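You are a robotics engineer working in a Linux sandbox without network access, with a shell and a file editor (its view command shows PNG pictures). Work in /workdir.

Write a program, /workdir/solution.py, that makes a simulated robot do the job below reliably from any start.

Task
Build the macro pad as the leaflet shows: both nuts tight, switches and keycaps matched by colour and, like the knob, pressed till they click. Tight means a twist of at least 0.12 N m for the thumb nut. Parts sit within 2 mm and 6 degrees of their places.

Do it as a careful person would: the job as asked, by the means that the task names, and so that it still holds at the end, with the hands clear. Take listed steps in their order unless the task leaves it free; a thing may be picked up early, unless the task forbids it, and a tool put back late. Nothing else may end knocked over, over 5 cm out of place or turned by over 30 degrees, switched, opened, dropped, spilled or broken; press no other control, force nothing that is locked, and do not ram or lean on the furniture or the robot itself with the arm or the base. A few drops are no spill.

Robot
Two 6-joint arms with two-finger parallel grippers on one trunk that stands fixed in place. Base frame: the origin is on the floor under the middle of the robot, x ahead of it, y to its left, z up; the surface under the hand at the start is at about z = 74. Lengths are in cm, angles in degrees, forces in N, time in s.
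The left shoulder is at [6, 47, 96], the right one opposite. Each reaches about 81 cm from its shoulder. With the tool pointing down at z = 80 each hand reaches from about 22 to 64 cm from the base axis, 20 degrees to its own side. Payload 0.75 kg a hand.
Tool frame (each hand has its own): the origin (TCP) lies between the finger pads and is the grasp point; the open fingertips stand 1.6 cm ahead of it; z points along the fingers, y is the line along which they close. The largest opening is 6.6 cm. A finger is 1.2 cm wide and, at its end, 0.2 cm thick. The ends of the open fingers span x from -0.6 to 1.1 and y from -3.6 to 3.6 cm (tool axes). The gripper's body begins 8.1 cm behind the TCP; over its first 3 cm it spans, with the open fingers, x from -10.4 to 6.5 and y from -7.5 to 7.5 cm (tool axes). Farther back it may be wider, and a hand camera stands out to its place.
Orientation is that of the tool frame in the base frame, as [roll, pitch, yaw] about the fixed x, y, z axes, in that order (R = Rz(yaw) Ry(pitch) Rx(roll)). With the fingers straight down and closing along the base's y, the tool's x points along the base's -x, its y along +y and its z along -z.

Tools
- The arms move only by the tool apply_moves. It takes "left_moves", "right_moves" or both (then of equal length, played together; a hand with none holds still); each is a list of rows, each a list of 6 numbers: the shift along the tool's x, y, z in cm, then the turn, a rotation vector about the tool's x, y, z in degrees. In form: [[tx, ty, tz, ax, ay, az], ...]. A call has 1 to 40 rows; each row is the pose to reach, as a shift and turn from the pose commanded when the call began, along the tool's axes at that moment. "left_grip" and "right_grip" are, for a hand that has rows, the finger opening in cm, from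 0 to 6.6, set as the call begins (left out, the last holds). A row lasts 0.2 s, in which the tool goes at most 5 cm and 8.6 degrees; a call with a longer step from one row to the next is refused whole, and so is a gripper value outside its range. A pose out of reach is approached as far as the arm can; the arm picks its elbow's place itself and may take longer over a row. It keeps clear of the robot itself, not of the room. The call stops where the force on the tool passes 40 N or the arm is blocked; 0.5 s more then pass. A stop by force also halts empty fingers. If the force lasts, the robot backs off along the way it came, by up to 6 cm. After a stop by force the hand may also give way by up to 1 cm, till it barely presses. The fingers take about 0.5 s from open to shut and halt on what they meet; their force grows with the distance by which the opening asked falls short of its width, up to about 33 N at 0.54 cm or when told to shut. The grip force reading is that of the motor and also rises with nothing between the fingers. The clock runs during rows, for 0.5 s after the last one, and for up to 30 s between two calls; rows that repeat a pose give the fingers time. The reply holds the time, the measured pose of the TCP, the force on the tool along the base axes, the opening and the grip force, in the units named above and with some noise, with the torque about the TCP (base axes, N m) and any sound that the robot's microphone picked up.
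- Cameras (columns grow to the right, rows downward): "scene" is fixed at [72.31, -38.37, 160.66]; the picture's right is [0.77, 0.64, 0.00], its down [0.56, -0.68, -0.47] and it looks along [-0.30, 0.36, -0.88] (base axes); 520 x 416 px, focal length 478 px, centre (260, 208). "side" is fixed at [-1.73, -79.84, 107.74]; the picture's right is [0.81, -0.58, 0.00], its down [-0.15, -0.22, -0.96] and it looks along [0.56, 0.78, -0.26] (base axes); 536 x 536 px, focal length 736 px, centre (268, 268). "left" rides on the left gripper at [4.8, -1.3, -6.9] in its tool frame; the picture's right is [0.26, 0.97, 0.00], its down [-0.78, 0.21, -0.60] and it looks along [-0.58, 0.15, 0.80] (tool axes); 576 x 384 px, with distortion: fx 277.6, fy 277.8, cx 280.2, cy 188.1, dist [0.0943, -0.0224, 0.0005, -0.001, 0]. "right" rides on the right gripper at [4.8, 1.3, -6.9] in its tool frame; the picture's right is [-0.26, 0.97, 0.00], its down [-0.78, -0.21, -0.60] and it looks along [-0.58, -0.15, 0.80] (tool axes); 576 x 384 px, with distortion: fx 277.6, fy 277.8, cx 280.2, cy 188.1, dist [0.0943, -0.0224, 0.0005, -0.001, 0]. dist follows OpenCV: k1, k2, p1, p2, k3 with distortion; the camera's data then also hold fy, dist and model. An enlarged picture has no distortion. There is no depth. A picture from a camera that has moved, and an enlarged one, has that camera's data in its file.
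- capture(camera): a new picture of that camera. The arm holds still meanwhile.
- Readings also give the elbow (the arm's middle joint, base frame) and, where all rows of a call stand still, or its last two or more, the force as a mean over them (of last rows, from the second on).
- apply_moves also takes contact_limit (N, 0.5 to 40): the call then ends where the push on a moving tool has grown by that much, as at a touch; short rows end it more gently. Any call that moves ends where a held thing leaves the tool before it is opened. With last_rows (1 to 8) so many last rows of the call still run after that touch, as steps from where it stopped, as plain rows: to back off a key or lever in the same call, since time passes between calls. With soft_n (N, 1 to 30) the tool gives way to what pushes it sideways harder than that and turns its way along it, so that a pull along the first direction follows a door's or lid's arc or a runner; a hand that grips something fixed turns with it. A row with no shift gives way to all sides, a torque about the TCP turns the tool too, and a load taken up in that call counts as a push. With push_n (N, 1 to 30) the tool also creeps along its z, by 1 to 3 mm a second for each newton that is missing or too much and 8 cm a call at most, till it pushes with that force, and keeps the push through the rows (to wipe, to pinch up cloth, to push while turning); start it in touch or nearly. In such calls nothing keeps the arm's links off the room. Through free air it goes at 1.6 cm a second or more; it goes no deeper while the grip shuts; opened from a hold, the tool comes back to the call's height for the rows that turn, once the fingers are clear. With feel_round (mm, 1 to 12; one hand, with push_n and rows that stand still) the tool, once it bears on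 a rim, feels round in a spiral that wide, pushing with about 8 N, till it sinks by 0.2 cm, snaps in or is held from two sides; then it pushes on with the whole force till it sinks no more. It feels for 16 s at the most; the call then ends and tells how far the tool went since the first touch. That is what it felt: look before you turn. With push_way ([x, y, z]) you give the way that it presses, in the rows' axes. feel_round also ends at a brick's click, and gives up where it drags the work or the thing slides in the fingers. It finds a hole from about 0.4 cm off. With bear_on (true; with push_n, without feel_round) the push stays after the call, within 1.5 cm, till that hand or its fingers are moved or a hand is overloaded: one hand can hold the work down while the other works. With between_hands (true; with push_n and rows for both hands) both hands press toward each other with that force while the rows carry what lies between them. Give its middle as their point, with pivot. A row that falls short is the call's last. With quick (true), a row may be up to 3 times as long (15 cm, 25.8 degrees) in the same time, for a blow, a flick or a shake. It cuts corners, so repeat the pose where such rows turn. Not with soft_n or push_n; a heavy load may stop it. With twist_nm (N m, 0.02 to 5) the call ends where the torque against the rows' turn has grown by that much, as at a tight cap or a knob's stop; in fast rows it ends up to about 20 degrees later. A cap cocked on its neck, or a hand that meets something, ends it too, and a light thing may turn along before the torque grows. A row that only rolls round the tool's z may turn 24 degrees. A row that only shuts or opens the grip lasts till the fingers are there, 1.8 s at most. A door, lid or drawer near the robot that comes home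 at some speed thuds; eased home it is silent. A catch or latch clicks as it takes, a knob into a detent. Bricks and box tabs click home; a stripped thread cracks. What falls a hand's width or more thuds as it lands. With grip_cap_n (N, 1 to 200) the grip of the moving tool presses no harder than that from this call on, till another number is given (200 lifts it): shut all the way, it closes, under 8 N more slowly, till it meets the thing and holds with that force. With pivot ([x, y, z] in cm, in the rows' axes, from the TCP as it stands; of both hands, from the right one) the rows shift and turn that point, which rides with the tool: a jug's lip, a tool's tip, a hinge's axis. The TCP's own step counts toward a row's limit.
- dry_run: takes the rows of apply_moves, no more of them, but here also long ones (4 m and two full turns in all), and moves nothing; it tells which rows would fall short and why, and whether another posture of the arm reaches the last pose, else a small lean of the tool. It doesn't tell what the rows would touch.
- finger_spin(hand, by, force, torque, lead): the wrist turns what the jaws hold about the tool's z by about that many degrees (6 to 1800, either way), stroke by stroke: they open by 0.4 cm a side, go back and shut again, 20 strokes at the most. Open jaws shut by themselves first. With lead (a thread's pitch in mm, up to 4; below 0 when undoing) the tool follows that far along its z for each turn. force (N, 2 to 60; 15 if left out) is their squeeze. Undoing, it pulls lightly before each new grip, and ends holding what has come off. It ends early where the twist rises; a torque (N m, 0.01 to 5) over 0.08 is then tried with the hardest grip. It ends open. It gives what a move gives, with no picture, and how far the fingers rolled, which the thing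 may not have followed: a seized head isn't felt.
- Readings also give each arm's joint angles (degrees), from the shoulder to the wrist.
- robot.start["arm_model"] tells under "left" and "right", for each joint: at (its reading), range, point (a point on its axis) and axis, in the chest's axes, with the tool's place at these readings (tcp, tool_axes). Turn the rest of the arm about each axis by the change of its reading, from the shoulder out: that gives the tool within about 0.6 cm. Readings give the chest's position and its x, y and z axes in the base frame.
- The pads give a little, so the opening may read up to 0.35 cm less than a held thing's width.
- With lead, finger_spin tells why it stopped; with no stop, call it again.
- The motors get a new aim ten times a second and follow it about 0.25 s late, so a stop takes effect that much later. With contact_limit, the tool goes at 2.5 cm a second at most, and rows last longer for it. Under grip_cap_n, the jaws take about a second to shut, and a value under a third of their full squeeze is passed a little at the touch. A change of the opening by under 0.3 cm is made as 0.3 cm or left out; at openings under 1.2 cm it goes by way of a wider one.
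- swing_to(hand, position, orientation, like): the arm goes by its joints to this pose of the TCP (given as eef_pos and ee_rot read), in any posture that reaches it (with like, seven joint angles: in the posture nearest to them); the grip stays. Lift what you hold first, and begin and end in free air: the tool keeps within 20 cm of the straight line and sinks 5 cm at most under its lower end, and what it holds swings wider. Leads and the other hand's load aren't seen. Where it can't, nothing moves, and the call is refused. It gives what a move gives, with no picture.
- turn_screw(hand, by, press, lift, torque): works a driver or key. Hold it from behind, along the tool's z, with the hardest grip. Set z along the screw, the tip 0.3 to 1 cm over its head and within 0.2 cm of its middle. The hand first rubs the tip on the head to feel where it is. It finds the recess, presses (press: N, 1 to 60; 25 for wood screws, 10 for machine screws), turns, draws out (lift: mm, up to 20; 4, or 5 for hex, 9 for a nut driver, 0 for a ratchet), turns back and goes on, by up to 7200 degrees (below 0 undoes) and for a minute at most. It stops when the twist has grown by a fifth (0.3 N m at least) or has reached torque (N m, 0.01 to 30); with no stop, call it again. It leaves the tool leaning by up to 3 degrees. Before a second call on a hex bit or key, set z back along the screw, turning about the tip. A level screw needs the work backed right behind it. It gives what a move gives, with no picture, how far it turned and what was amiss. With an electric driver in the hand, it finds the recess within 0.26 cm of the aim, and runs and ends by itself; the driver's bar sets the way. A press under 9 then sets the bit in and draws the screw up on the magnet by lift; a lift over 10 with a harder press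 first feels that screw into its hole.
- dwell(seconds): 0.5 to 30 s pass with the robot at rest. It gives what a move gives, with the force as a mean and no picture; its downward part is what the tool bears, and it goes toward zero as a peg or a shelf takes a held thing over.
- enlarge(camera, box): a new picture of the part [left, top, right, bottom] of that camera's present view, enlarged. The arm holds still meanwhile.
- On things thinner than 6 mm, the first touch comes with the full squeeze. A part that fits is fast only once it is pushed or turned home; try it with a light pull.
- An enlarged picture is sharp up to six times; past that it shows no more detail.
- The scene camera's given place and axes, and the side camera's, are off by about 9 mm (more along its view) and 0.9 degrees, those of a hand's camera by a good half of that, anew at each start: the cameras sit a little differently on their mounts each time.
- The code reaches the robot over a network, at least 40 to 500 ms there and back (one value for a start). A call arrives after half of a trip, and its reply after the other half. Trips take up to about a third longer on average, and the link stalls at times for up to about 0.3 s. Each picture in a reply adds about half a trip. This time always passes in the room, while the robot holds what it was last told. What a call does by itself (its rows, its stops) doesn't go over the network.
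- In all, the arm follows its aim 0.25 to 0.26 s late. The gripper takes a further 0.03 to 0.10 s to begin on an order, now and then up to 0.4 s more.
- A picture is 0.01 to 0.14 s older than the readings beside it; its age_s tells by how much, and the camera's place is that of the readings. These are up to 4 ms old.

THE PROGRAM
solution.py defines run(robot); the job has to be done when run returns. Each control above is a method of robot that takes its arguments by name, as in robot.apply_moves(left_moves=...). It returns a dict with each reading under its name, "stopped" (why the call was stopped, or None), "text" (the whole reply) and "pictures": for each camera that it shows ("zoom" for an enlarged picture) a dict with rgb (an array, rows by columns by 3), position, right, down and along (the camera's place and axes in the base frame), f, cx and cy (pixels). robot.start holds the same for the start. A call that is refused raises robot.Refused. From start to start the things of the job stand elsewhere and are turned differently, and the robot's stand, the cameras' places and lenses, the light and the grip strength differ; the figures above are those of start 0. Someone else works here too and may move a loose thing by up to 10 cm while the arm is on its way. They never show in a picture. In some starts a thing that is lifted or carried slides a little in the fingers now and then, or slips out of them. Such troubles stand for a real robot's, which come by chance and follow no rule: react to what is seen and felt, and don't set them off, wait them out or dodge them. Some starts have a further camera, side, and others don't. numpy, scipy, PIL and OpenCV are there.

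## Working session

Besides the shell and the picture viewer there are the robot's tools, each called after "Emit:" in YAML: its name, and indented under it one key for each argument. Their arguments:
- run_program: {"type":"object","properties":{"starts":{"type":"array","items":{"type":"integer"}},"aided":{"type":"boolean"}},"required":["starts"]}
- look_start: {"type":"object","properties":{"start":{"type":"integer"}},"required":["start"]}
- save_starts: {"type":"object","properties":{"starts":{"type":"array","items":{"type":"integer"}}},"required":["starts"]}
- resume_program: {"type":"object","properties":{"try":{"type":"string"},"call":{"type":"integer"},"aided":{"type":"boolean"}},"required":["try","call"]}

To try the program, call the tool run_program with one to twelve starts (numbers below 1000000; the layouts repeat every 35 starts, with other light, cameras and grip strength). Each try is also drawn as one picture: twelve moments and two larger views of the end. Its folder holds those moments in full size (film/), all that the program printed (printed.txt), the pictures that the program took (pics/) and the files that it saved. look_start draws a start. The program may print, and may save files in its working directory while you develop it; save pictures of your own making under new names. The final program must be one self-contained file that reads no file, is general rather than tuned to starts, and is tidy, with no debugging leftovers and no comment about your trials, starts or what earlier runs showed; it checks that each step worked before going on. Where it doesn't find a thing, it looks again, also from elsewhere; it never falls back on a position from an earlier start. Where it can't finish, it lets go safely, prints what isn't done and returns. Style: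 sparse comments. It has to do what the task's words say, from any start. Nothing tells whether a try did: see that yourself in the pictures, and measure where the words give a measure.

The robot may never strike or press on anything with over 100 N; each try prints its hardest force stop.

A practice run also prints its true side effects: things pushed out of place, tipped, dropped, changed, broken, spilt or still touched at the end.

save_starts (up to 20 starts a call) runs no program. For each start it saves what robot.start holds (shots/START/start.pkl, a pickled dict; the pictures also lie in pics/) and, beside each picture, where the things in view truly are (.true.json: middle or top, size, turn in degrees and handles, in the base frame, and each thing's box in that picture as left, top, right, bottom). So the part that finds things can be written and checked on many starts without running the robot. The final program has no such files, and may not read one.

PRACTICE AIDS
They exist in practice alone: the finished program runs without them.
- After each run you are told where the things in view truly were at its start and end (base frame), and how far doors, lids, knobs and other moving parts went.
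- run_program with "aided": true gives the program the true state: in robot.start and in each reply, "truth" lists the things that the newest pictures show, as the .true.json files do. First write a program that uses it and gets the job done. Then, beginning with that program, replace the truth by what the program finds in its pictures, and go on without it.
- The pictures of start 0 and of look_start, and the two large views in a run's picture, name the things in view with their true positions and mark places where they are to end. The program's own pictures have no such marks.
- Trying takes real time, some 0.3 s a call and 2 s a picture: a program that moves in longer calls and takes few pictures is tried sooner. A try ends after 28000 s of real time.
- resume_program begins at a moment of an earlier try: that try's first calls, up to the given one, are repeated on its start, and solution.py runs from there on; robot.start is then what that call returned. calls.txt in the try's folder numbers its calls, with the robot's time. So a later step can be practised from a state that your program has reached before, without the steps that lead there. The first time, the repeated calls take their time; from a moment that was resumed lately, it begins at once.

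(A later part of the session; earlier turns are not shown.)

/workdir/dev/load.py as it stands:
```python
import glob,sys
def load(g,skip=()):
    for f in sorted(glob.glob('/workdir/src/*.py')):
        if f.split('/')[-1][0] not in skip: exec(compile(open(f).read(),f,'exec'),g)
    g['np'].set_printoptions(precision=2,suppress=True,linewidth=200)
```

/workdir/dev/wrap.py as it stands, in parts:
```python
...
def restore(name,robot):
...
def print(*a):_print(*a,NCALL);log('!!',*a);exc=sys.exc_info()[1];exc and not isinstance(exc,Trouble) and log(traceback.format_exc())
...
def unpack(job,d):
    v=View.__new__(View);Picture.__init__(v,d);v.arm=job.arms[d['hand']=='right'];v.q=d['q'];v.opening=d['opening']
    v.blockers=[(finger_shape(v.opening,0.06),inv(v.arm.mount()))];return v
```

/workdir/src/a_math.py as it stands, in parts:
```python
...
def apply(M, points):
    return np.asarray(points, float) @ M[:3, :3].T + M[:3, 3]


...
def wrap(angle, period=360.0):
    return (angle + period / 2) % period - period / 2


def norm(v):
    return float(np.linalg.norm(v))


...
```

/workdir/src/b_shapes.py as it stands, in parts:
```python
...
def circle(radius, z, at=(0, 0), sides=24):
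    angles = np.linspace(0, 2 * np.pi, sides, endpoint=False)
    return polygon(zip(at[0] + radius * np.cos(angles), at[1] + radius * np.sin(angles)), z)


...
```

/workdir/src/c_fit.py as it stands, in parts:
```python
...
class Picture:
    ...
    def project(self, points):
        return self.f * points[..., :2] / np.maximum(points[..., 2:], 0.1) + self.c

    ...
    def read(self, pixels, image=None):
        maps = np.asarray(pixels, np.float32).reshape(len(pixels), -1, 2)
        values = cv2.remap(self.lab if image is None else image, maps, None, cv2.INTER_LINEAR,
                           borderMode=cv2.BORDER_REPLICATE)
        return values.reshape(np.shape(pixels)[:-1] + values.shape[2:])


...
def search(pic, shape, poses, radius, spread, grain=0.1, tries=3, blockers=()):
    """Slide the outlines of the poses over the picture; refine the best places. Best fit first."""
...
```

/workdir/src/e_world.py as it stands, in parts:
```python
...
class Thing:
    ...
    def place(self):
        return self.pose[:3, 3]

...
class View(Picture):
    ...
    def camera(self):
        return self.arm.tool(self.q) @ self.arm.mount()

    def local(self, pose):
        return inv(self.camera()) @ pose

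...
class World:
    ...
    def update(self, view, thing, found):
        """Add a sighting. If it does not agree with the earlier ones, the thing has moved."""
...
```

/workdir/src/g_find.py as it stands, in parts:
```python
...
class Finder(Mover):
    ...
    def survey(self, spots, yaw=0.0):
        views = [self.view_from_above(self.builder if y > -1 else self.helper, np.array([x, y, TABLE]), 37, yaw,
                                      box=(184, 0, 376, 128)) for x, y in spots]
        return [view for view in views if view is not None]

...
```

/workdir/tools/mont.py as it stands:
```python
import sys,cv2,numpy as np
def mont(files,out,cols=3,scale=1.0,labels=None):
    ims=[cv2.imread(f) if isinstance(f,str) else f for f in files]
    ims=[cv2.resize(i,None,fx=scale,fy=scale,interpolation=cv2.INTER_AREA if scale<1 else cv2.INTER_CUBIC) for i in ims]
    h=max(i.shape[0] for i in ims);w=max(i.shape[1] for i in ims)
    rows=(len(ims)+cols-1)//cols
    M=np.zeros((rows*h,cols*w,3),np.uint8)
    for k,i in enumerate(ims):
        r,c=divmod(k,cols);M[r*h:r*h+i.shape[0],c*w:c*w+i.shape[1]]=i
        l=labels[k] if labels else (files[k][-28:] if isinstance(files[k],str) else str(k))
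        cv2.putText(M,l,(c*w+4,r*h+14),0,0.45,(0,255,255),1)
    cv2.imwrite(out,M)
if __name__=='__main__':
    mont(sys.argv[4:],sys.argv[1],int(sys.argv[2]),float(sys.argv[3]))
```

Emit:
run_program:
  starts: [97,98,99,100,101,102,103,104,116,120]

```text
start 97: the program ran to its end; ended at 230 s after 128 calls; force stops 0; side effects: none; picture: runs/038_start97/film.png
truly, at the start (base frame, cm): macro pad case middle [49.3, 4.9, 75.6], turned 123.0 degrees; circuit board middle [33.5, 4.5, 76.0], turned 122.0 degrees; switch plate middle [45.2, 25.4, 75.5], turned -89.0 degrees; thumb nut middle [34.3, 1.2, 74.5], turned -130.0 degrees; thumb nut middle [32.5, -5.5, 74.5], turned -60.0 degrees; pad switch middle [38.8, -6.3, 74.8], turned -99.0 degrees; pad switch middle [37.2, -19.5, 74.8], turned 48.0 degrees; pad switch middle [32.1, -20.5, 74.8], turned 99.0 degrees; pad switch middle [24.2, -22.5, 74.8], turned 174.0 degrees; pad switch middle [48.2, -10.7, 74.8], turned -117.0 degrees; pad switch middle [32.2, -11.7, 74.8], turned 157.0 degrees; pad switch middle [33.8, -15.3, 74.8], turned -171.0 degrees; pad keycap middle [44.6, -6.6, 74.6], turned 28.0 degrees; pad keycap middle [42.1, -12.5, 74.6], turned -78.0 degrees; pad keycap middle [45.2, -18.6, 74.6], turned -129.0 degrees; pad keycap middle [51.8, -26.3, 74.6], turned -110.0 degrees
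truly, at the end (base frame, cm): macro pad case middle [49.3, 4.9, 75.6], turned 123.0 degrees; circuit board middle [33.5, 4.5, 76.0], turned 122.0 degrees; switch plate middle [45.2, 25.4, 75.5], turned -89.0 degrees; thumb nut middle [34.3, 1.2, 74.5], turned -130.0 degrees; thumb nut middle [32.5, -5.5, 74.5], turned -60.0 degrees; pad switch middle [38.8, -6.3, 74.8], turned -99.0 degrees; pad switch middle [37.2, -19.5, 74.8], turned 48.0 degrees; pad switch middle [32.1, -20.5, 74.8], turned 99.0 degrees; pad switch middle [24.2, -22.5, 74.8], turned 174.0 degrees; pad switch middle [48.2, -10.7, 74.8], turned -117.0 degrees; pad switch middle [32.2, -11.7, 74.8], turned 157.0 degrees; pad switch middle [33.8, -15.3, 74.8], turned -171.0 degrees; pad keycap middle [44.6, -6.6, 74.6], turned 28.0 degrees; pad keycap middle [42.1, -12.5, 74.6], turned -78.0 degrees; pad keycap middle [45.2, -18.6, 74.6], turned -129.0 degrees; pad keycap middle [51.8, -26.3, 74.6], turned -110.0 degrees
19 [128]

start 98: the program ran to its end; ended at 212 s after 128 calls; force stops 0; side effects: none; picture: runs/038_start98/film.png
truly, at the start (base frame, cm): macro pad case middle [53.1, 15.3, 75.6], turned -88.0 degrees; circuit board middle [40.2, 14.0, 76.1], turned 151.0 degrees; switch plate middle [43.5, 33.9, 75.5], turned -85.0 degrees; thumb nut middle [54.5, 28.0, 74.5], turned 21.0 degrees; pad switch middle [44.1, 6.1, 74.8], turned 105.0 degrees; pad switch middle [34.5, -4.1, 74.8], turned -123.0 degrees; pad switch middle [44.0, -7.0, 74.8], turned -110.0 degrees; pad switch middle [41.2, -12.0, 74.8], turned -62.0 degrees; pad switch middle [43.2, -0.8, 74.8], turned -63.0 degrees; pad switch middle [57.2, 3.0, 74.8], turned -1.0 degrees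; pad switch middle [51.0, -6.5, 74.8], turned -54.0 degrees; pad keycap middle [48.6, 4.5, 74.6], turned -148.0 degrees; pad keycap middle [48.8, -11.1, 74.6], turned 43.0 degrees; pad keycap middle [53.1, 0.0, 74.6], turned -111.0 degrees; pad keycap middle [48.8, -16.8, 74.6], turned 137.0 degrees; pad keycap middle [60.6, 11.2, 74.6], turned -108.0 degrees
truly, at the end (base frame, cm): macro pad case middle [53.1, 15.3, 75.6], turned -88.0 degrees; circuit board middle [40.2, 14.0, 76.1], turned 151.0 degrees; switch plate middle [43.5, 33.9, 75.5], turned -85.0 degrees; thumb nut middle [54.5, 28.0, 74.5], turned 21.0 degrees; pad switch middle [44.1, 6.1, 74.8], turned 105.0 degrees; pad switch middle [34.5, -4.1, 74.8], turned -123.0 degrees; pad switch middle [44.0, -7.0, 74.8], turned -110.0 degrees; pad switch middle [41.2, -12.0, 74.8], turned -62.0 degrees; pad switch middle [43.2, -0.8, 74.8], turned -63.0 degrees; pad switch middle [57.2, 3.0, 74.8], turned -1.0 degrees; pad switch middle [51.0, -6.5, 74.8], turned -54.0 degrees; pad keycap middle [48.6, 4.5, 74.6], turned -148.0 degrees; pad keycap middle [48.8, -11.1, 74.6], turned 43.0 degrees; pad keycap middle [53.1, 0.0, 74.6], turned -111.0 degrees; pad keycap middle [48.8, -16.8, 74.6], turned 137.0 degrees; pad keycap middle [60.6, 11.2, 74.6], turned -108.0 degrees
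18 [128]

start 99: the program ran to its end; ended at 220 s after 128 calls; force stops 0; side effects: none; picture: runs/038_start99/film.png
truly, at the start (base frame, cm): macro pad case middle [44.3, 18.6, 75.6], turned -174.0 degrees; circuit board middle [37.9, 37.1, 76.0], turned -29.0 degrees; switch plate middle [55.1, 36.4, 75.5], turned -75.0 degrees; thumb nut middle [47.4, 6.7, 74.5], turned -101.0 degrees; thumb nut middle [43.4, 5.7, 74.5], turned 103.0 degrees; pad switch middle [51.8, 10.6, 74.8], turned 109.0 degrees; pad switch middle [42.0, -3.1, 74.8], turned -146.0 degrees; pad switch middle [35.2, 1.4, 74.8], turned 172.0 degrees; pad switch middle [27.2, -5.8, 74.8], turned -170.0 degrees; pad switch middle [46.1, 2.0, 74.8], turned -122.0 degrees; pad switch middle [42.4, -7.0, 74.8], turned -36.0 degrees; pad switch middle [42.1, -14.1, 74.8], turned -68.0 degrees; pad keycap middle [54.1, 2.6, 74.6], turned -139.0 degrees; pad keycap middle [58.3, 9.5, 74.6], turned -86.0 degrees; pad keycap middle [45.8, -16.5, 74.6], turned 21.0 degrees; pad keycap middle [52.5, -20.2, 74.6], turned 54.0 degrees
truly, at the end (base frame, cm): macro pad case middle [44.3, 18.6, 75.6], turned -174.0 degrees; circuit board middle [37.9, 37.1, 76.0], turned -29.0 degrees; switch plate middle [55.1, 36.4, 75.5], turned -75.0 degrees; thumb nut middle [47.4, 6.7, 74.5], turned -101.0 degrees; thumb nut middle [43.4, 5.7, 74.5], turned 103.0 degrees; pad switch middle [51.8, 10.6, 74.8], turned 109.0 degrees; pad switch middle [42.0, -3.1, 74.8], turned -146.0 degrees; pad switch middle [35.2, 1.4, 74.8], turned 172.0 degrees; pad switch middle [27.2, -5.8, 74.8], turned -170.0 degrees; pad switch middle [46.1, 2.0, 74.8], turned -122.0 degrees; pad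 switch middle [42.4, -7.0, 74.8], turned -36.0 degrees; pad switch middle [42.1, -14.1, 74.8], turned -68.0 degrees; pad keycap middle [54.1, 2.6, 74.6], turned -139.0 degrees; pad keycap middle [58.3, 9.5, 74.6], turned -86.0 degrees; pad keycap middle [45.8, -16.5, 74.6], turned 21.0 degrees; pad keycap middle [52.5, -20.2, 74.6], turned 54.0 degrees
19 [128]

start 100: the program ran to its end; ended at 239 s after 128 calls; force stops 0; side effects: none; picture: runs/038_start100/film.png
truly, at the start (base frame, cm): macro pad case middle [49.0, 23.7, 75.6], turned -105.0 degrees; circuit board middle [36.5, 15.0, 75.3], turned -46.0 degrees; switch plate middle [48.9, 45.5, 75.5], turned -94.0 degrees; thumb nut middle [30.8, 32.1, 74.5], turned -31.0 degrees; thumb nut middle [32.8, 25.2, 74.5], turned 179.0 degrees; pad switch middle [24.5, 17.6, 74.8], turned 67.0 degrees; pad switch middle [22.5, 11.6, 74.8], turned 27.0 degrees; pad switch middle [51.6, -2.1, 74.8], turned -51.0 degrees; pad switch middle [28.7, 1.5, 74.8], turned -108.0 degrees; pad switch middle [45.4, 8.6, 74.8], turned -94.0 degrees; pad switch middle [45.3, 12.4, 74.8], turned -109.0 degrees; pad switch middle [43.8, -1.4, 74.8], turned 159.0 degrees; pad keycap middle [41.6, 5.1, 74.6], turned -75.0 degrees; pad keycap middle [46.6, 4.6, 74.6], turned -64.0 degrees; pad keycap middle [36.1, -5.5, 74.6], turned 178.0 degrees; pad keycap middle [38.6, -11.7, 74.6], turned -130.0 degrees
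truly, at the end (base frame, cm): macro pad case middle [49.0, 23.7, 75.6], turned -105.0 degrees; circuit board middle [36.5, 15.0, 75.3], turned -46.0 degrees; switch plate middle [48.9, 45.5, 75.5], turned -94.0 degrees; thumb nut middle [30.8, 32.1, 74.5], turned -31.0 degrees; thumb nut middle [32.8, 25.2, 74.5], turned 179.0 degrees; pad switch middle [24.5, 17.6, 74.8], turned 67.0 degrees; pad switch middle [22.5, 11.6, 74.8], turned 27.0 degrees; pad switch middle [51.6, -2.1, 74.8], turned -51.0 degrees; pad switch middle [28.7, 1.5, 74.8], turned -108.0 degrees; pad switch middle [45.4, 8.6, 74.8], turned -94.0 degrees; pad switch middle [45.3, 12.4, 74.8], turned -109.0 degrees; pad switch middle [43.8, -1.4, 74.8], turned 159.0 degrees; pad keycap middle [41.6, 5.1, 74.6], turned -75.0 degrees; pad keycap middle [46.6, 4.6, 74.6], turned -64.0 degrees; pad keycap middle [36.1, -5.5, 74.6], turned 178.0 degrees; pad keycap middle [38.6, -11.7, 74.6], turned -130.0 degrees
20 [128]

start 101: the program ran to its end; ended at 243 s after 161 calls; force stops 0; side effects: none; picture: runs/038_start101/film.png
truly, at the start (base frame, cm): macro pad case middle [51.3, 15.2, 75.6], turned -85.0 degrees; circuit board middle [36.8, 10.0, 75.3], turned 111.0 degrees; switch plate middle [51.5, 35.3, 75.5], turned -79.0 degrees; thumb nut middle [34.8, 23.2, 74.5], turned 18.0 degrees; thumb nut middle [30.3, 9.5, 74.5], turned 13.0 degrees; pad switch middle [39.9, -2.6, 74.8], turned 10.0 degrees; pad switch middle [31.4, -4.1, 74.8], turned 62.0 degrees; pad switch middle [38.8, -8.5, 74.8], turned -148.0 degrees; pad switch middle [35.8, -13.8, 74.8], turned 178.0 degrees; pad switch middle [37.4, 1.3, 74.8], turned 70.0 degrees; pad switch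 middle [33.6, 0.7, 74.8], turned -8.0 degrees; pad switch middle [43.3, -5.6, 74.8], turned -115.0 degrees; pad keycap middle [50.0, -0.9, 74.6], turned -81.0 degrees; pad keycap middle [49.5, -4.5, 74.6], turned -83.0 degrees; pad keycap middle [47.0, -14.8, 74.6], turned -80.0 degrees; pad keycap middle [35.7, -18.3, 74.6], turned 4.0 degrees
truly, at the end (base frame, cm): macro pad case middle [51.3, 15.2, 75.6], turned -85.0 degrees; circuit board middle [36.8, 10.0, 75.3], turned 111.0 degrees; switch plate middle [51.5, 35.3, 75.5], turned -79.0 degrees; thumb nut middle [34.8, 23.2, 74.5], turned 18.0 degrees; thumb nut middle [30.3, 9.5, 74.5], turned 13.0 degrees; pad switch middle [39.9, -2.6, 74.8], turned 10.0 degrees; pad switch middle [31.4, -4.1, 74.8], turned 62.0 degrees; pad switch middle [38.8, -8.5, 74.8], turned -148.0 degrees; pad switch middle [35.8, -13.8, 74.8], turned 178.0 degrees; pad switch middle [37.4, 1.3, 74.8], turned 70.0 degrees; pad switch middle [33.6, 0.7, 74.8], turned -8.0 degrees; pad switch middle [43.3, -5.6, 74.8], turned -115.0 degrees; pad keycap middle [50.0, -0.9, 74.6], turned -81.0 degrees; pad keycap middle [49.5, -4.5, 74.6], turned -83.0 degrees; pad keycap middle [47.0, -14.8, 74.6], turned -80.0 degrees; pad keycap middle [35.7, -18.3, 74.6], turned 4.0 degrees
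the case is not to be found [161]
0 [161]

start 102: the program ran to its end; ended at 142 s after 77 calls; force stops 0; side effects: none; picture: runs/038_start102/film.png
truly, at the start (base frame, cm): macro pad case middle [44.9, 5.5, 75.6], turned 98.0 degrees; circuit board middle [33.8, 4.1, 75.3], turned -90.0 degrees; switch plate middle [51.2, 23.6, 75.5], turned -98.0 degrees; thumb nut middle [33.5, 13.2, 74.5], turned 139.0 degrees; thumb nut middle [43.1, -6.0, 74.5], turned 134.0 degrees; pad switch middle [46.4, -15.9, 74.8], turned -68.0 degrees; pad switch middle [28.3, -1.1, 74.8], turned -4.0 degrees; pad switch middle [38.3, -22.9, 74.8], turned -74.0 degrees; pad switch middle [44.6, -32.9, 74.8], turned 90.0 degrees; pad switch middle [33.9, -6.0, 74.8], turned -87.0 degrees; pad switch middle [50.1, -6.9, 74.8], turned 126.0 degrees; pad switch middle [40.6, -15.3, 74.8], turned -68.0 degrees; pad keycap middle [54.9, -0.6, 74.6], turned -94.0 degrees; pad keycap middle [50.3, -15.9, 74.6], turned -150.0 degrees; pad keycap middle [46.9, -19.9, 74.6], turned -114.0 degrees; pad keycap middle [38.4, -18.9, 74.6], turned 176.0 degrees
truly, at the end (base frame, cm): macro pad case middle [44.9, 5.5, 75.6], turned 98.0 degrees; circuit board middle [33.8, 4.1, 75.3], turned -90.0 degrees; switch plate middle [51.2, 23.6, 75.5], turned -98.0 degrees; thumb nut middle [33.5, 13.2, 74.5], turned 139.0 degrees; thumb nut middle [43.1, -6.0, 74.5], turned 134.0 degrees; pad switch middle [46.4, -15.9, 74.8], turned -68.0 degrees; pad switch middle [28.3, -1.1, 74.8], turned -4.0 degrees; pad switch middle [38.3, -22.9, 74.8], turned -74.0 degrees; pad switch middle [44.6, -32.9, 74.8], turned 90.0 degrees; pad switch middle [33.9, -6.0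, 74.8], turned -87.0 degrees; pad switch middle [50.1, -6.9, 74.8], turned 126.0 degrees; pad switch middle [40.6, -15.3, 74.8], turned -68.0 degrees; pad keycap middle [54.9, -0.6, 74.6], turned -94.0 degrees; pad keycap middle [50.3, -15.9, 74.6], turned -150.0 degrees; pad keycap middle [46.9, -19.9, 74.6], turned -114.0 degrees; pad keycap middle [38.4, -18.9, 74.6], turned 176.0 degrees
19 [77]

start 103: the program ran to its end; ended at 152 s after 77 calls; force stops 0; side effects: none; picture: runs/038_start103/film.png
truly, at the start (base frame, cm): macro pad case middle [56.3, 11.0, 75.6], turned 77.0 degrees; circuit board middle [40.3, 41.2, 76.2], turned 149.0 degrees; switch plate middle [46.1, 30.8, 75.5], turned -123.0 degrees; thumb nut middle [46.7, 3.2, 74.5], turned -163.0 degrees; thumb nut middle [46.9, 14.6, 74.5], turned -123.0 degrees; pad switch middle [39.7, 1.4, 74.8], turned -119.0 degrees; pad switch middle [32.2, 3.7, 74.8], turned 166.0 degrees; pad switch middle [42.5, -10.9, 74.8], turned 12.0 degrees; pad switch middle [31.0, -15.5, 74.8], turned -61.0 degrees; pad switch middle [36.6, 10.1, 74.8], turned -86.0 degrees; pad switch middle [41.0, -3.3, 74.8], turned -105.0 degrees; pad switch middle [45.4, -3.4, 74.8], turned -104.0 degrees; pad keycap middle [43.9, 10.3, 74.6], turned -74.0 degrees; pad keycap middle [50.5, -11.1, 74.6], turned -40.0 degrees; pad keycap middle [57.2, -10.9, 74.6], turned -25.0 degrees; pad keycap middle [46.7, -28.8, 74.6], turned -158.0 degrees
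truly, at the end (base frame, cm): macro pad case middle [56.3, 11.0, 75.6], turned 77.0 degrees; circuit board middle [40.3, 41.2, 76.2], turned 149.0 degrees; switch plate middle [46.1, 30.8, 75.5], turned -123.0 degrees; thumb nut middle [46.7, 3.2, 74.5], turned -163.0 degrees; thumb nut middle [46.9, 14.6, 74.5], turned -123.0 degrees; pad switch middle [39.7, 1.4, 74.8], turned -119.0 degrees; pad switch middle [32.2, 3.7, 74.8], turned 166.0 degrees; pad switch middle [42.5, -10.9, 74.8], turned 12.0 degrees; pad switch middle [31.0, -15.5, 74.8], turned -61.0 degrees; pad switch middle [36.6, 10.1, 74.8], turned -86.0 degrees; pad switch middle [41.0, -3.3, 74.8], turned -105.0 degrees; pad switch middle [45.4, -3.4, 74.8], turned -104.0 degrees; pad keycap middle [43.9, 10.3, 74.6], turned -74.0 degrees; pad keycap middle [50.5, -11.1, 74.6], turned -40.0 degrees; pad keycap middle [57.2, -10.9, 74.6], turned -25.0 degrees; pad keycap middle [46.7, -28.8, 74.6], turned -158.0 degrees
19 [77]

start 104: the program ran to its end; ended at 234 s after 130 calls; force stops 0; side effects: none; picture: runs/038_start104/film.png
truly, at the start (base frame, cm): macro pad case middle [55.8, 10.4, 75.6], turned 101.0 degrees; circuit board middle [37.6, 21.0, 75.3], turned 11.0 degrees; switch plate middle [58.2, 31.1, 75.5], turned -82.0 degrees; thumb nut middle [47.9, 9.3, 74.5], turned 150.0 degrees; thumb nut middle [44.4, -4.6, 74.5], turned -11.0 degrees; pad switch middle [42.7, 9.5, 74.8], turned 1.0 degrees; pad switch middle [37.6, 2.3, 74.8], turned -96.0 degrees; pad switch middle [36.4, -13.5, 74.8], turned 175.0 degrees; pad switch middle [27.5, -14.1, 74.8], turned -96.0 degrees; pad switch middle [44.0, 2.4, 74.8], turned -87.0 degrees; pad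 switch middle [43.5, -11.4, 74.8], turned -120.0 degrees; pad switch middle [37.4, -8.3, 74.8], turned -85.0 degrees; pad keycap middle [50.1, -5.0, 74.6], turned 142.0 degrees; pad keycap middle [52.3, -10.6, 74.6], turned -52.0 degrees; pad keycap middle [45.7, -18.2, 74.6], turned -81.0 degrees; pad keycap middle [59.6, -27.0, 74.6], turned -86.0 degrees
truly, at the end (base frame, cm): macro pad case middle [55.8, 10.4, 75.6], turned 101.0 degrees; circuit board middle [37.6, 21.0, 75.3], turned 11.0 degrees; switch plate middle [58.2, 31.1, 75.5], turned -82.0 degrees; thumb nut middle [47.9, 9.3, 74.5], turned 150.0 degrees; thumb nut middle [44.4, -4.6, 74.5], turned -11.0 degrees; pad switch middle [42.7, 9.5, 74.8], turned 1.0 degrees; pad switch middle [37.6, 2.3, 74.8], turned -96.0 degrees; pad switch middle [36.4, -13.5, 74.8], turned 175.0 degrees; pad switch middle [27.5, -14.1, 74.8], turned -96.0 degrees; pad switch middle [44.0, 2.4, 74.8], turned -87.0 degrees; pad switch middle [43.5, -11.4, 74.8], turned -120.0 degrees; pad switch middle [37.4, -8.3, 74.8], turned -85.0 degrees; pad keycap middle [50.1, -5.0, 74.6], turned 142.0 degrees; pad keycap middle [52.3, -10.6, 74.6], turned -52.0 degrees; pad keycap middle [45.7, -18.2, 74.6], turned -81.0 degrees; pad keycap middle [59.6, -27.0, 74.6], turned -86.0 degrees
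21 [130]

start 116: the program ran to its end; ended at 149 s after 77 calls; force stops 0; side effects: none; picture: runs/038_start116/film.png
truly, at the start (base frame, cm): macro pad case middle [52.4, 13.8, 75.6], turned -162.0 degrees; circuit board middle [45.5, 36.6, 76.1], turned -55.0 degrees; switch plate middle [54.5, 31.6, 75.5], turned -67.0 degrees; thumb nut middle [33.7, 15.8, 74.5], turned 158.0 degrees; thumb nut middle [31.2, 4.8, 74.5], turned 60.0 degrees; pad switch middle [39.6, 4.3, 74.8], turned -177.0 degrees; pad switch middle [40.3, -10.1, 74.8], turned 7.0 degrees; pad switch middle [44.4, -8.9, 74.8], turned -84.0 degrees; pad switch middle [40.6, -28.4, 74.8], turned 169.0 degrees; pad switch middle [54.5, 0.6, 74.8], turned -71.0 degrees; pad switch middle [45.9, -3.6, 74.8], turned -115.0 degrees; pad switch middle [48.0, -17.7, 74.8], turned -75.0 degrees; pad keycap middle [48.2, 4.1, 74.6], turned -93.0 degrees; pad keycap middle [59.1, 0.5, 74.6], turned -24.0 degrees; pad keycap middle [45.7, -12.5, 74.6], turned -78.0 degrees; pad keycap middle [55.0, -30.5, 74.6], turned -37.0 degrees
truly, at the end (base frame, cm): macro pad case middle [52.4, 13.8, 75.6], turned -162.0 degrees; circuit board middle [45.5, 36.6, 76.1], turned -55.0 degrees; switch plate middle [54.5, 31.6, 75.5], turned -67.0 degrees; thumb nut middle [33.7, 15.8, 74.5], turned 158.0 degrees; thumb nut middle [31.2, 4.8, 74.5], turned 60.0 degrees; pad switch middle [39.6, 4.3, 74.8], turned -177.0 degrees; pad switch middle [40.3, -10.1, 74.8], turned 7.0 degrees; pad switch middle [44.4, -8.9, 74.8], turned -84.0 degrees; pad switch middle [40.6, -28.4, 74.8], turned 169.0 degrees; pad switch middle [54.5, 0.6, 74.8], turned -71.0 degrees; pad switch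 middle [45.9, -3.6, 74.8], turned -115.0 degrees; pad switch middle [48.0, -17.7, 74.8], turned -75.0 degrees; pad keycap middle [48.2, 4.1, 74.6], turned -93.0 degrees; pad keycap middle [59.1, 0.5, 74.6], turned -24.0 degrees; pad keycap middle [45.7, -12.5, 74.6], turned -78.0 degrees; pad keycap middle [55.0, -30.5, 74.6], turned -37.0 degrees
19 [77]

start 120: the program ran to its end; ended at 227 s after 128 calls; force stops 0; side effects: none; picture: runs/038_start120/film.png
truly, at the start (base frame, cm): macro pad case middle [50.0, 5.6, 75.6], turned -82.0 degrees; circuit board middle [39.5, 2.9, 75.3], turned 72.0 degrees; switch plate middle [49.7, 31.2, 75.5], turned -105.0 degrees; thumb nut middle [41.2, 21.6, 74.5], turned 165.0 degrees; thumb nut middle [33.3, 5.8, 74.5], turned -77.0 degrees; pad switch middle [29.9, 1.5, 74.8], turned 120.0 degrees; pad switch middle [33.7, -5.7, 74.8], turned -96.0 degrees; pad switch middle [38.4, -5.5, 74.8], turned -82.0 degrees; pad switch middle [33.0, -23.6, 74.8], turned 47.0 degrees; pad switch middle [44.1, -10.6, 74.8], turned -164.0 degrees; pad switch middle [59.2, -4.0, 74.8], turned -50.0 degrees; pad switch middle [43.2, -15.8, 74.8], turned -92.0 degrees; pad keycap middle [49.4, -9.0, 74.6], turned -111.0 degrees; pad keycap middle [45.3, -6.8, 74.6], turned -142.0 degrees; pad keycap middle [55.2, -6.0, 74.6], turned -69.0 degrees; pad keycap middle [46.1, -24.3, 74.6], turned -80.0 degrees
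truly, at the end (base frame, cm): macro pad case middle [50.0, 5.6, 75.6], turned -82.0 degrees; circuit board middle [39.5, 2.9, 75.3], turned 72.0 degrees; switch plate middle [49.7, 31.2, 75.5], turned -105.0 degrees; thumb nut middle [41.2, 21.6, 74.5], turned 165.0 degrees; thumb nut middle [33.3, 5.8, 74.5], turned -77.0 degrees; pad switch middle [29.9, 1.5, 74.8], turned 120.0 degrees; pad switch middle [33.7, -5.7, 74.8], turned -96.0 degrees; pad switch middle [38.4, -5.5, 74.8], turned -82.0 degrees; pad switch middle [33.0, -23.6, 74.8], turned 47.0 degrees; pad switch middle [44.1, -10.6, 74.8], turned -164.0 degrees; pad switch middle [59.2, -4.0, 74.8], turned -50.0 degrees; pad switch middle [43.2, -15.8, 74.8], turned -92.0 degrees; pad keycap middle [49.4, -9.0, 74.6], turned -111.0 degrees; pad keycap middle [45.3, -6.8, 74.6], turned -142.0 degrees; pad keycap middle [55.2, -6.0, 74.6], turned -69.0 degrees; pad keycap middle [46.1, -24.3, 74.6], turned -80.0 degrees
19 [128]
```

```bash
cd /workdir
python - <<'E'
import glob,re,collections
for f in sorted(glob.glob('/workdir/runs/03[78]_*/log.txt')):
    for l in open(f):
        if l.startswith('things'):
            line,lf=l[7:].split(' leaflet ');I=[re.match(r'(?:(\w+) )?(\w+) \[\s*(\S+)\s+(\S+)\s*\] (\S+) (\S+)',i).groups() for i in line.split(' | ')]
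            C=collections.Counter((c,k) for c,k,*_ in I)
            want={(c,k):1 for c in'red orange yellow green blue purple pink'.split() for k in('switch','cap')};want[None,'nut']=2;want[None,'knob']=1
            miss=[k for k in want if C[k]<want[k]];extra=[i for i in I if i[1] not in('case','board','plate') and C[i[:2]]>want[i[:2]]]
            far=[(i[1],i[2],i[3]) for i in I if float(i[2])>float(lf)+1.5]
            print(f[18:26],lf.strip(),'MISS',miss,'EXTRA',[' '.join(str(x) for x in e) for e in extra],'FAR',far)
E
grep -E "search case|ENDS" runs/038_start101/log.txt | cut -c1-100 | head -12; python tools/mont.py view/m.png 3 0.8 $(grep -B1 "search case" runs/038_start101/log.txt | grep enlar | head -3 | awk '{print "runs/038_start101/ov/"$1".jpg"}')
```

```text
start87/ 58.5 MISS [] EXTRA [] FAR []
start88/ 60.5 MISS [] EXTRA [] FAR []
start89/ 58.75 MISS [] EXTRA [] FAR [('knob', '69.1', '-12.6')]
start90/ 58.25 MISS [] EXTRA [] FAR []
start91/ 58.75 MISS [(None, 'nut')] EXTRA [] FAR []
start92/ 58.5 MISS [] EXTRA [] FAR [('knob', '69.5', '-16.2')]
start93/ 59.75 MISS [] EXTRA [] FAR []
start94/ 59.0 MISS [(None, 'nut')] EXTRA [] FAR []
start95/ 58.5 MISS [] EXTRA [] FAR [('knob', '63.9', '-14.6')]
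start96/ 64.5 MISS [] EXTRA ['yellow cap 71.2 -1.3 26 0.63', 'yellow cap 46.3 -11.6 7 0.81'] FAR [('cap', '71.2', '-1.3')]
start100 57.5 MISS [] EXTRA ['yellow cap 63.4 41.8 74 0.59', 'yellow cap 46.2 4. 25 0.86'] FAR [('cap', '63.4', '41.8')]
start102 60.5 MISS [] EXTRA [] FAR []
start103 62.5 MISS [] EXTRA [] FAR []
start104 63.5 MISS [] EXTRA ['yellow cap 51.4 -41.1 -4 0.58', 'yellow cap 52.3 -10.4 38 0.88', 'blue cap 45.6 -18.1 10 0.76', 'blue cap 47. -48.1 4 0.63'] FAR []
start116 62.75 MISS [] EXTRA [] FAR [('knob', '68.7', '-17.7')]
start120 63.75 MISS [] EXTRA [] FAR [('knob', '71.9', '-17.5')]
start97/ 61.75 MISS [(None, 'nut')] EXTRA ['yellow cap 68. -9.6 1 0.58', 'yellow cap 43.2 -12.3 12 0.83'] FAR [('cap', '68.', '-9.6'), ('knob', '64.5', '-24.9')]
start98/ 63.5 MISS [(None, 'nut')] EXTRA [] FAR []
start99/ 63.0 MISS [] EXTRA [] FAR []
      search case 0.43 575 [ 0.38  0.81  0.14  2.83 -9.54 94.02] 
      ENDS 0.004
      search case 0.43 512 [ 0.59 -5.21 -2.95 -1.52 -5.2  93.53] 
      ENDS -0.008
      search case 0.3 470 [  1.07  -1.54  -2.59  -9.19 -15.87   4.37] 
      ENDS -0.002
      search case 0.41 465 [  3.74  -6.03  -3.35 -18.89  -9.42  86.58] 
      ENDS 0.007
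      search case 0.5 557 [ 0.28  0.68  0.7  -1.94 -4.66 93.95] 
      ENDS 0.002
      search case 0.4 495 [ 0.24 -4.89 -2.46 -6.64 -0.29 93.11] 
      ENDS -0.008
```

View /workdir/view/m.png

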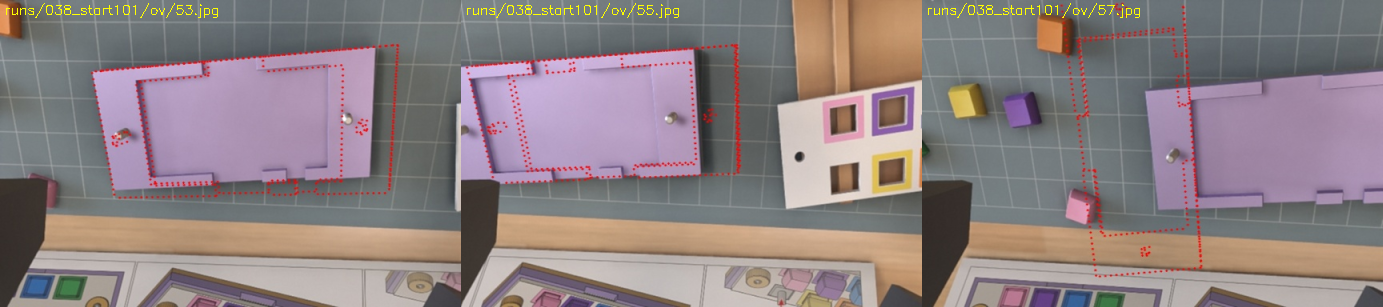

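```bash
cd /workdir && cat > tools/off.py <<'E'
import sys,glob,os;sys.path.insert(0,'/workdir/dev')
from load import load;load(globals());os.chdir('/tmp');RAW={k:globals()[k] for k in('fit','search','identify','end_for_end')};exec(open('/workdir/dev/wrap.py').read());globals().update(RAW);os.chdir('/workdir');print=_print;log=lambda *a:None
from mont import mont
class RB:start={}
def survey_of(d):
    job=restore(d+'/job.pkl',RB());return job,[[unpack(job,v) for v in s] for s in pickle.load(open(d+'/survey.pkl','rb'))]
E
cat > /tmp/t.py <<'E'
exec(open('/workdir/tools/off.py').read())
ims=[];L=[]
for d in('037_start89','037_start92','038_start120'):
    job,S=survey_of('runs/'+d);k=next(t for t in job.loose if t.kind=='knob')
    v=min(S[0],key=lambda v:norm(v.project(v.local(k.pose)[:3,3])-v.c*(1,0.8)))
    im=v.rgb[...,::-1].copy()
    for x in range(55,76,5):
        for y in range(-30,1,5):
            u=v.project(apply(inv(v.camera()),(x,y,TABLE)));cv2.circle(im,tuple(int(a) for a in u),2,(0,0,255),-1)
            if x==60 or y==-15:cv2.putText(im,f'{x},{y}',tuple(int(a) for a in u),0,.35,(0,0,255))
    ims.append(im);L.append(f'{d} {k.place[:2].round(1)}')
for s in(19,22,15):
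    f=f'shots/{s}/pics/000_scene.png';ims.append(cv2.imread(f));L.append(f)
mont(ims,'view/m.png',3,1.0,L)
E
PYTHONPATH=tools python /tmp/t.py
```

```text
Traceback (most recent call last):
  File "/tmp/t.py", line 1, in <module>
    exec(open('/workdir/tools/off.py').read())
    ~~~~^^^^^^^^^^^^^^^^^^^^^^^^^^^^^^^^^^^^^^
  File "<string>", line 2, in <module>
  File "/workdir/dev/load.py", line 4, in load
    if f.split('/')[-1][0] not in skip: exec(compile(open(f).read(),f,'exec'),g)
                                        ~~~~^^^^^^^^^^^^^^^^^^^^^^^^^^^^^^^^^^^^
  File "/workdir/src/a_math.py", line 5, in <module>
    import cv2
ModuleNotFoundError: No module named 'cv2'
```

View /workdir/view/m.png

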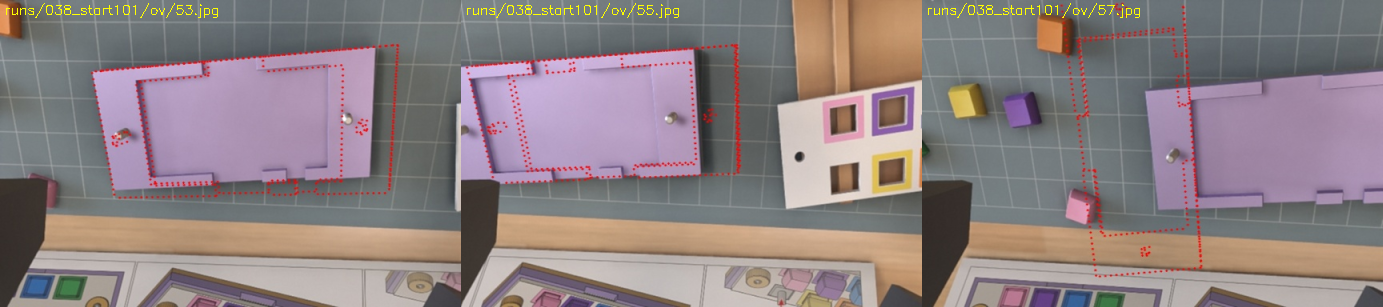

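```bash
cd /workdir && sed -i "1s#.*#import sys,glob,os;sys.path[:0]=['/workdir/dev','/workdir/tools']#" tools/off.py && python /tmp/t.py
```

```text
(no output)
```

View /workdir/view/m.png

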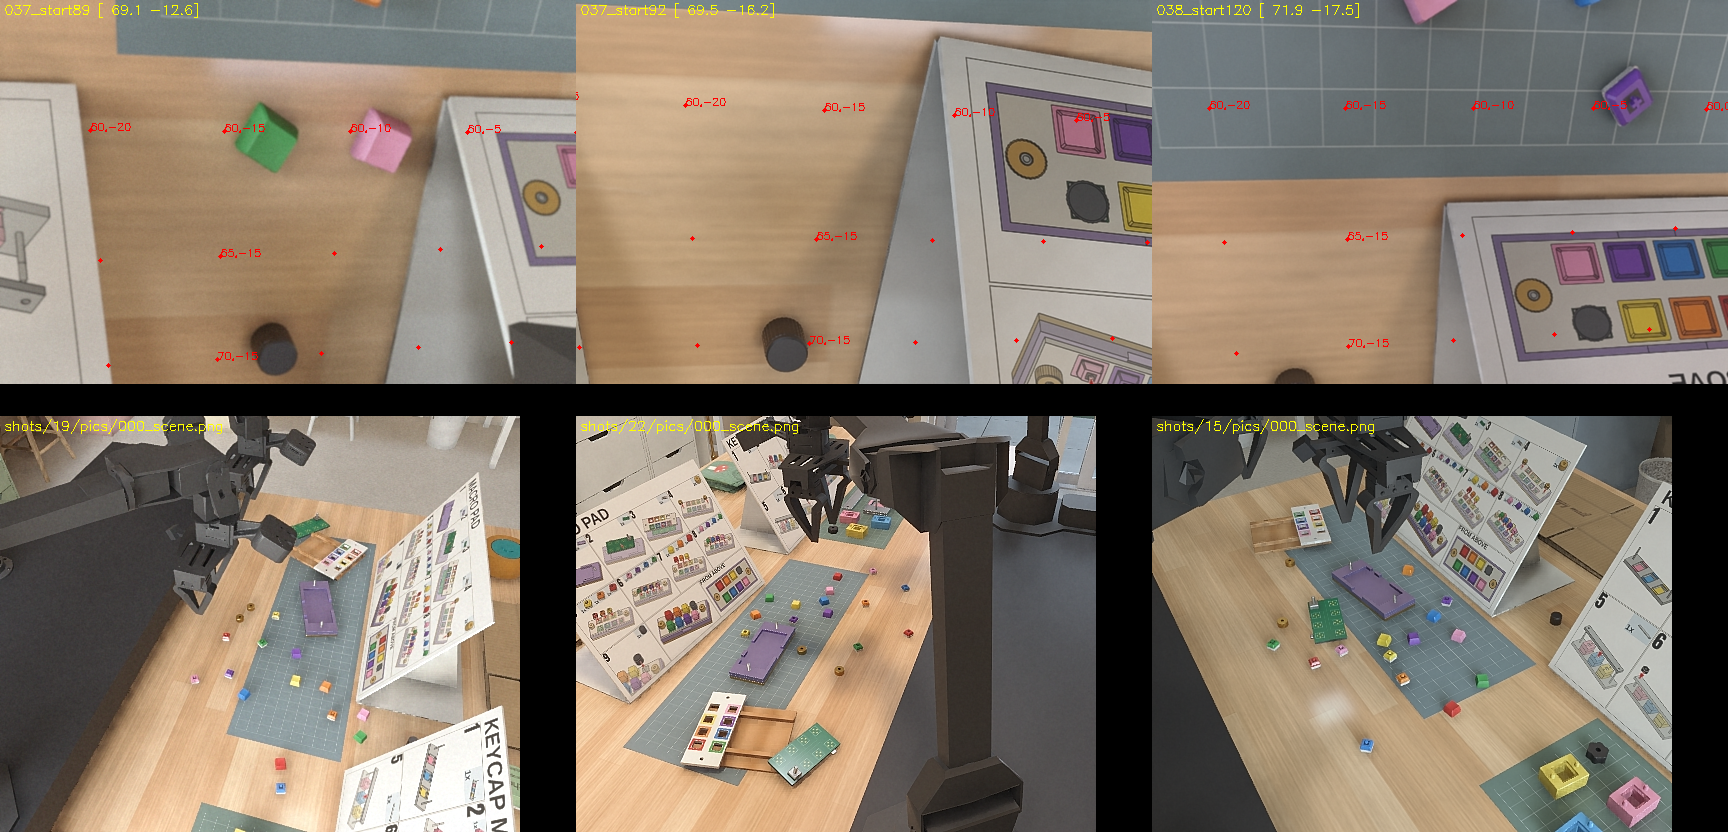

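```bash
cd /workdir
cat > /tmp/t.py <<'E'
exec(open('/workdir/tools/off.py').read())
G=np.stack([*np.mgrid[53:73:0.1,-44:4:0.1],np.full((200,480),TABLE)],-1)
ims=[];L=[]
for d in sorted(glob.glob('runs/03[78]_*')):
    job,S=survey_of(d)
    if job.pad is None:continue
    im=np.zeros(G.shape,np.uint8);best=np.ones(G.shape[:2])
    for v in S[0]:
        px=v.project(apply(inv(v.camera()),G));o=np.abs(2*px/v.size-1).max(-1);u=o<best;im[u]=v.read(px,v.rgb)[u];best[u]=o[u]
    im=im[...,::-1].copy();r=int((job.leaflet-53)*10);im[r,::4]=(0,0,255);im[:6,40::100]=0
    ims.append(im);L.append(d[-8:])
mont(ims[:18],'view/m.png',3,1.0,L)
E
python /tmp/t.py
```

```text
(no output)
```

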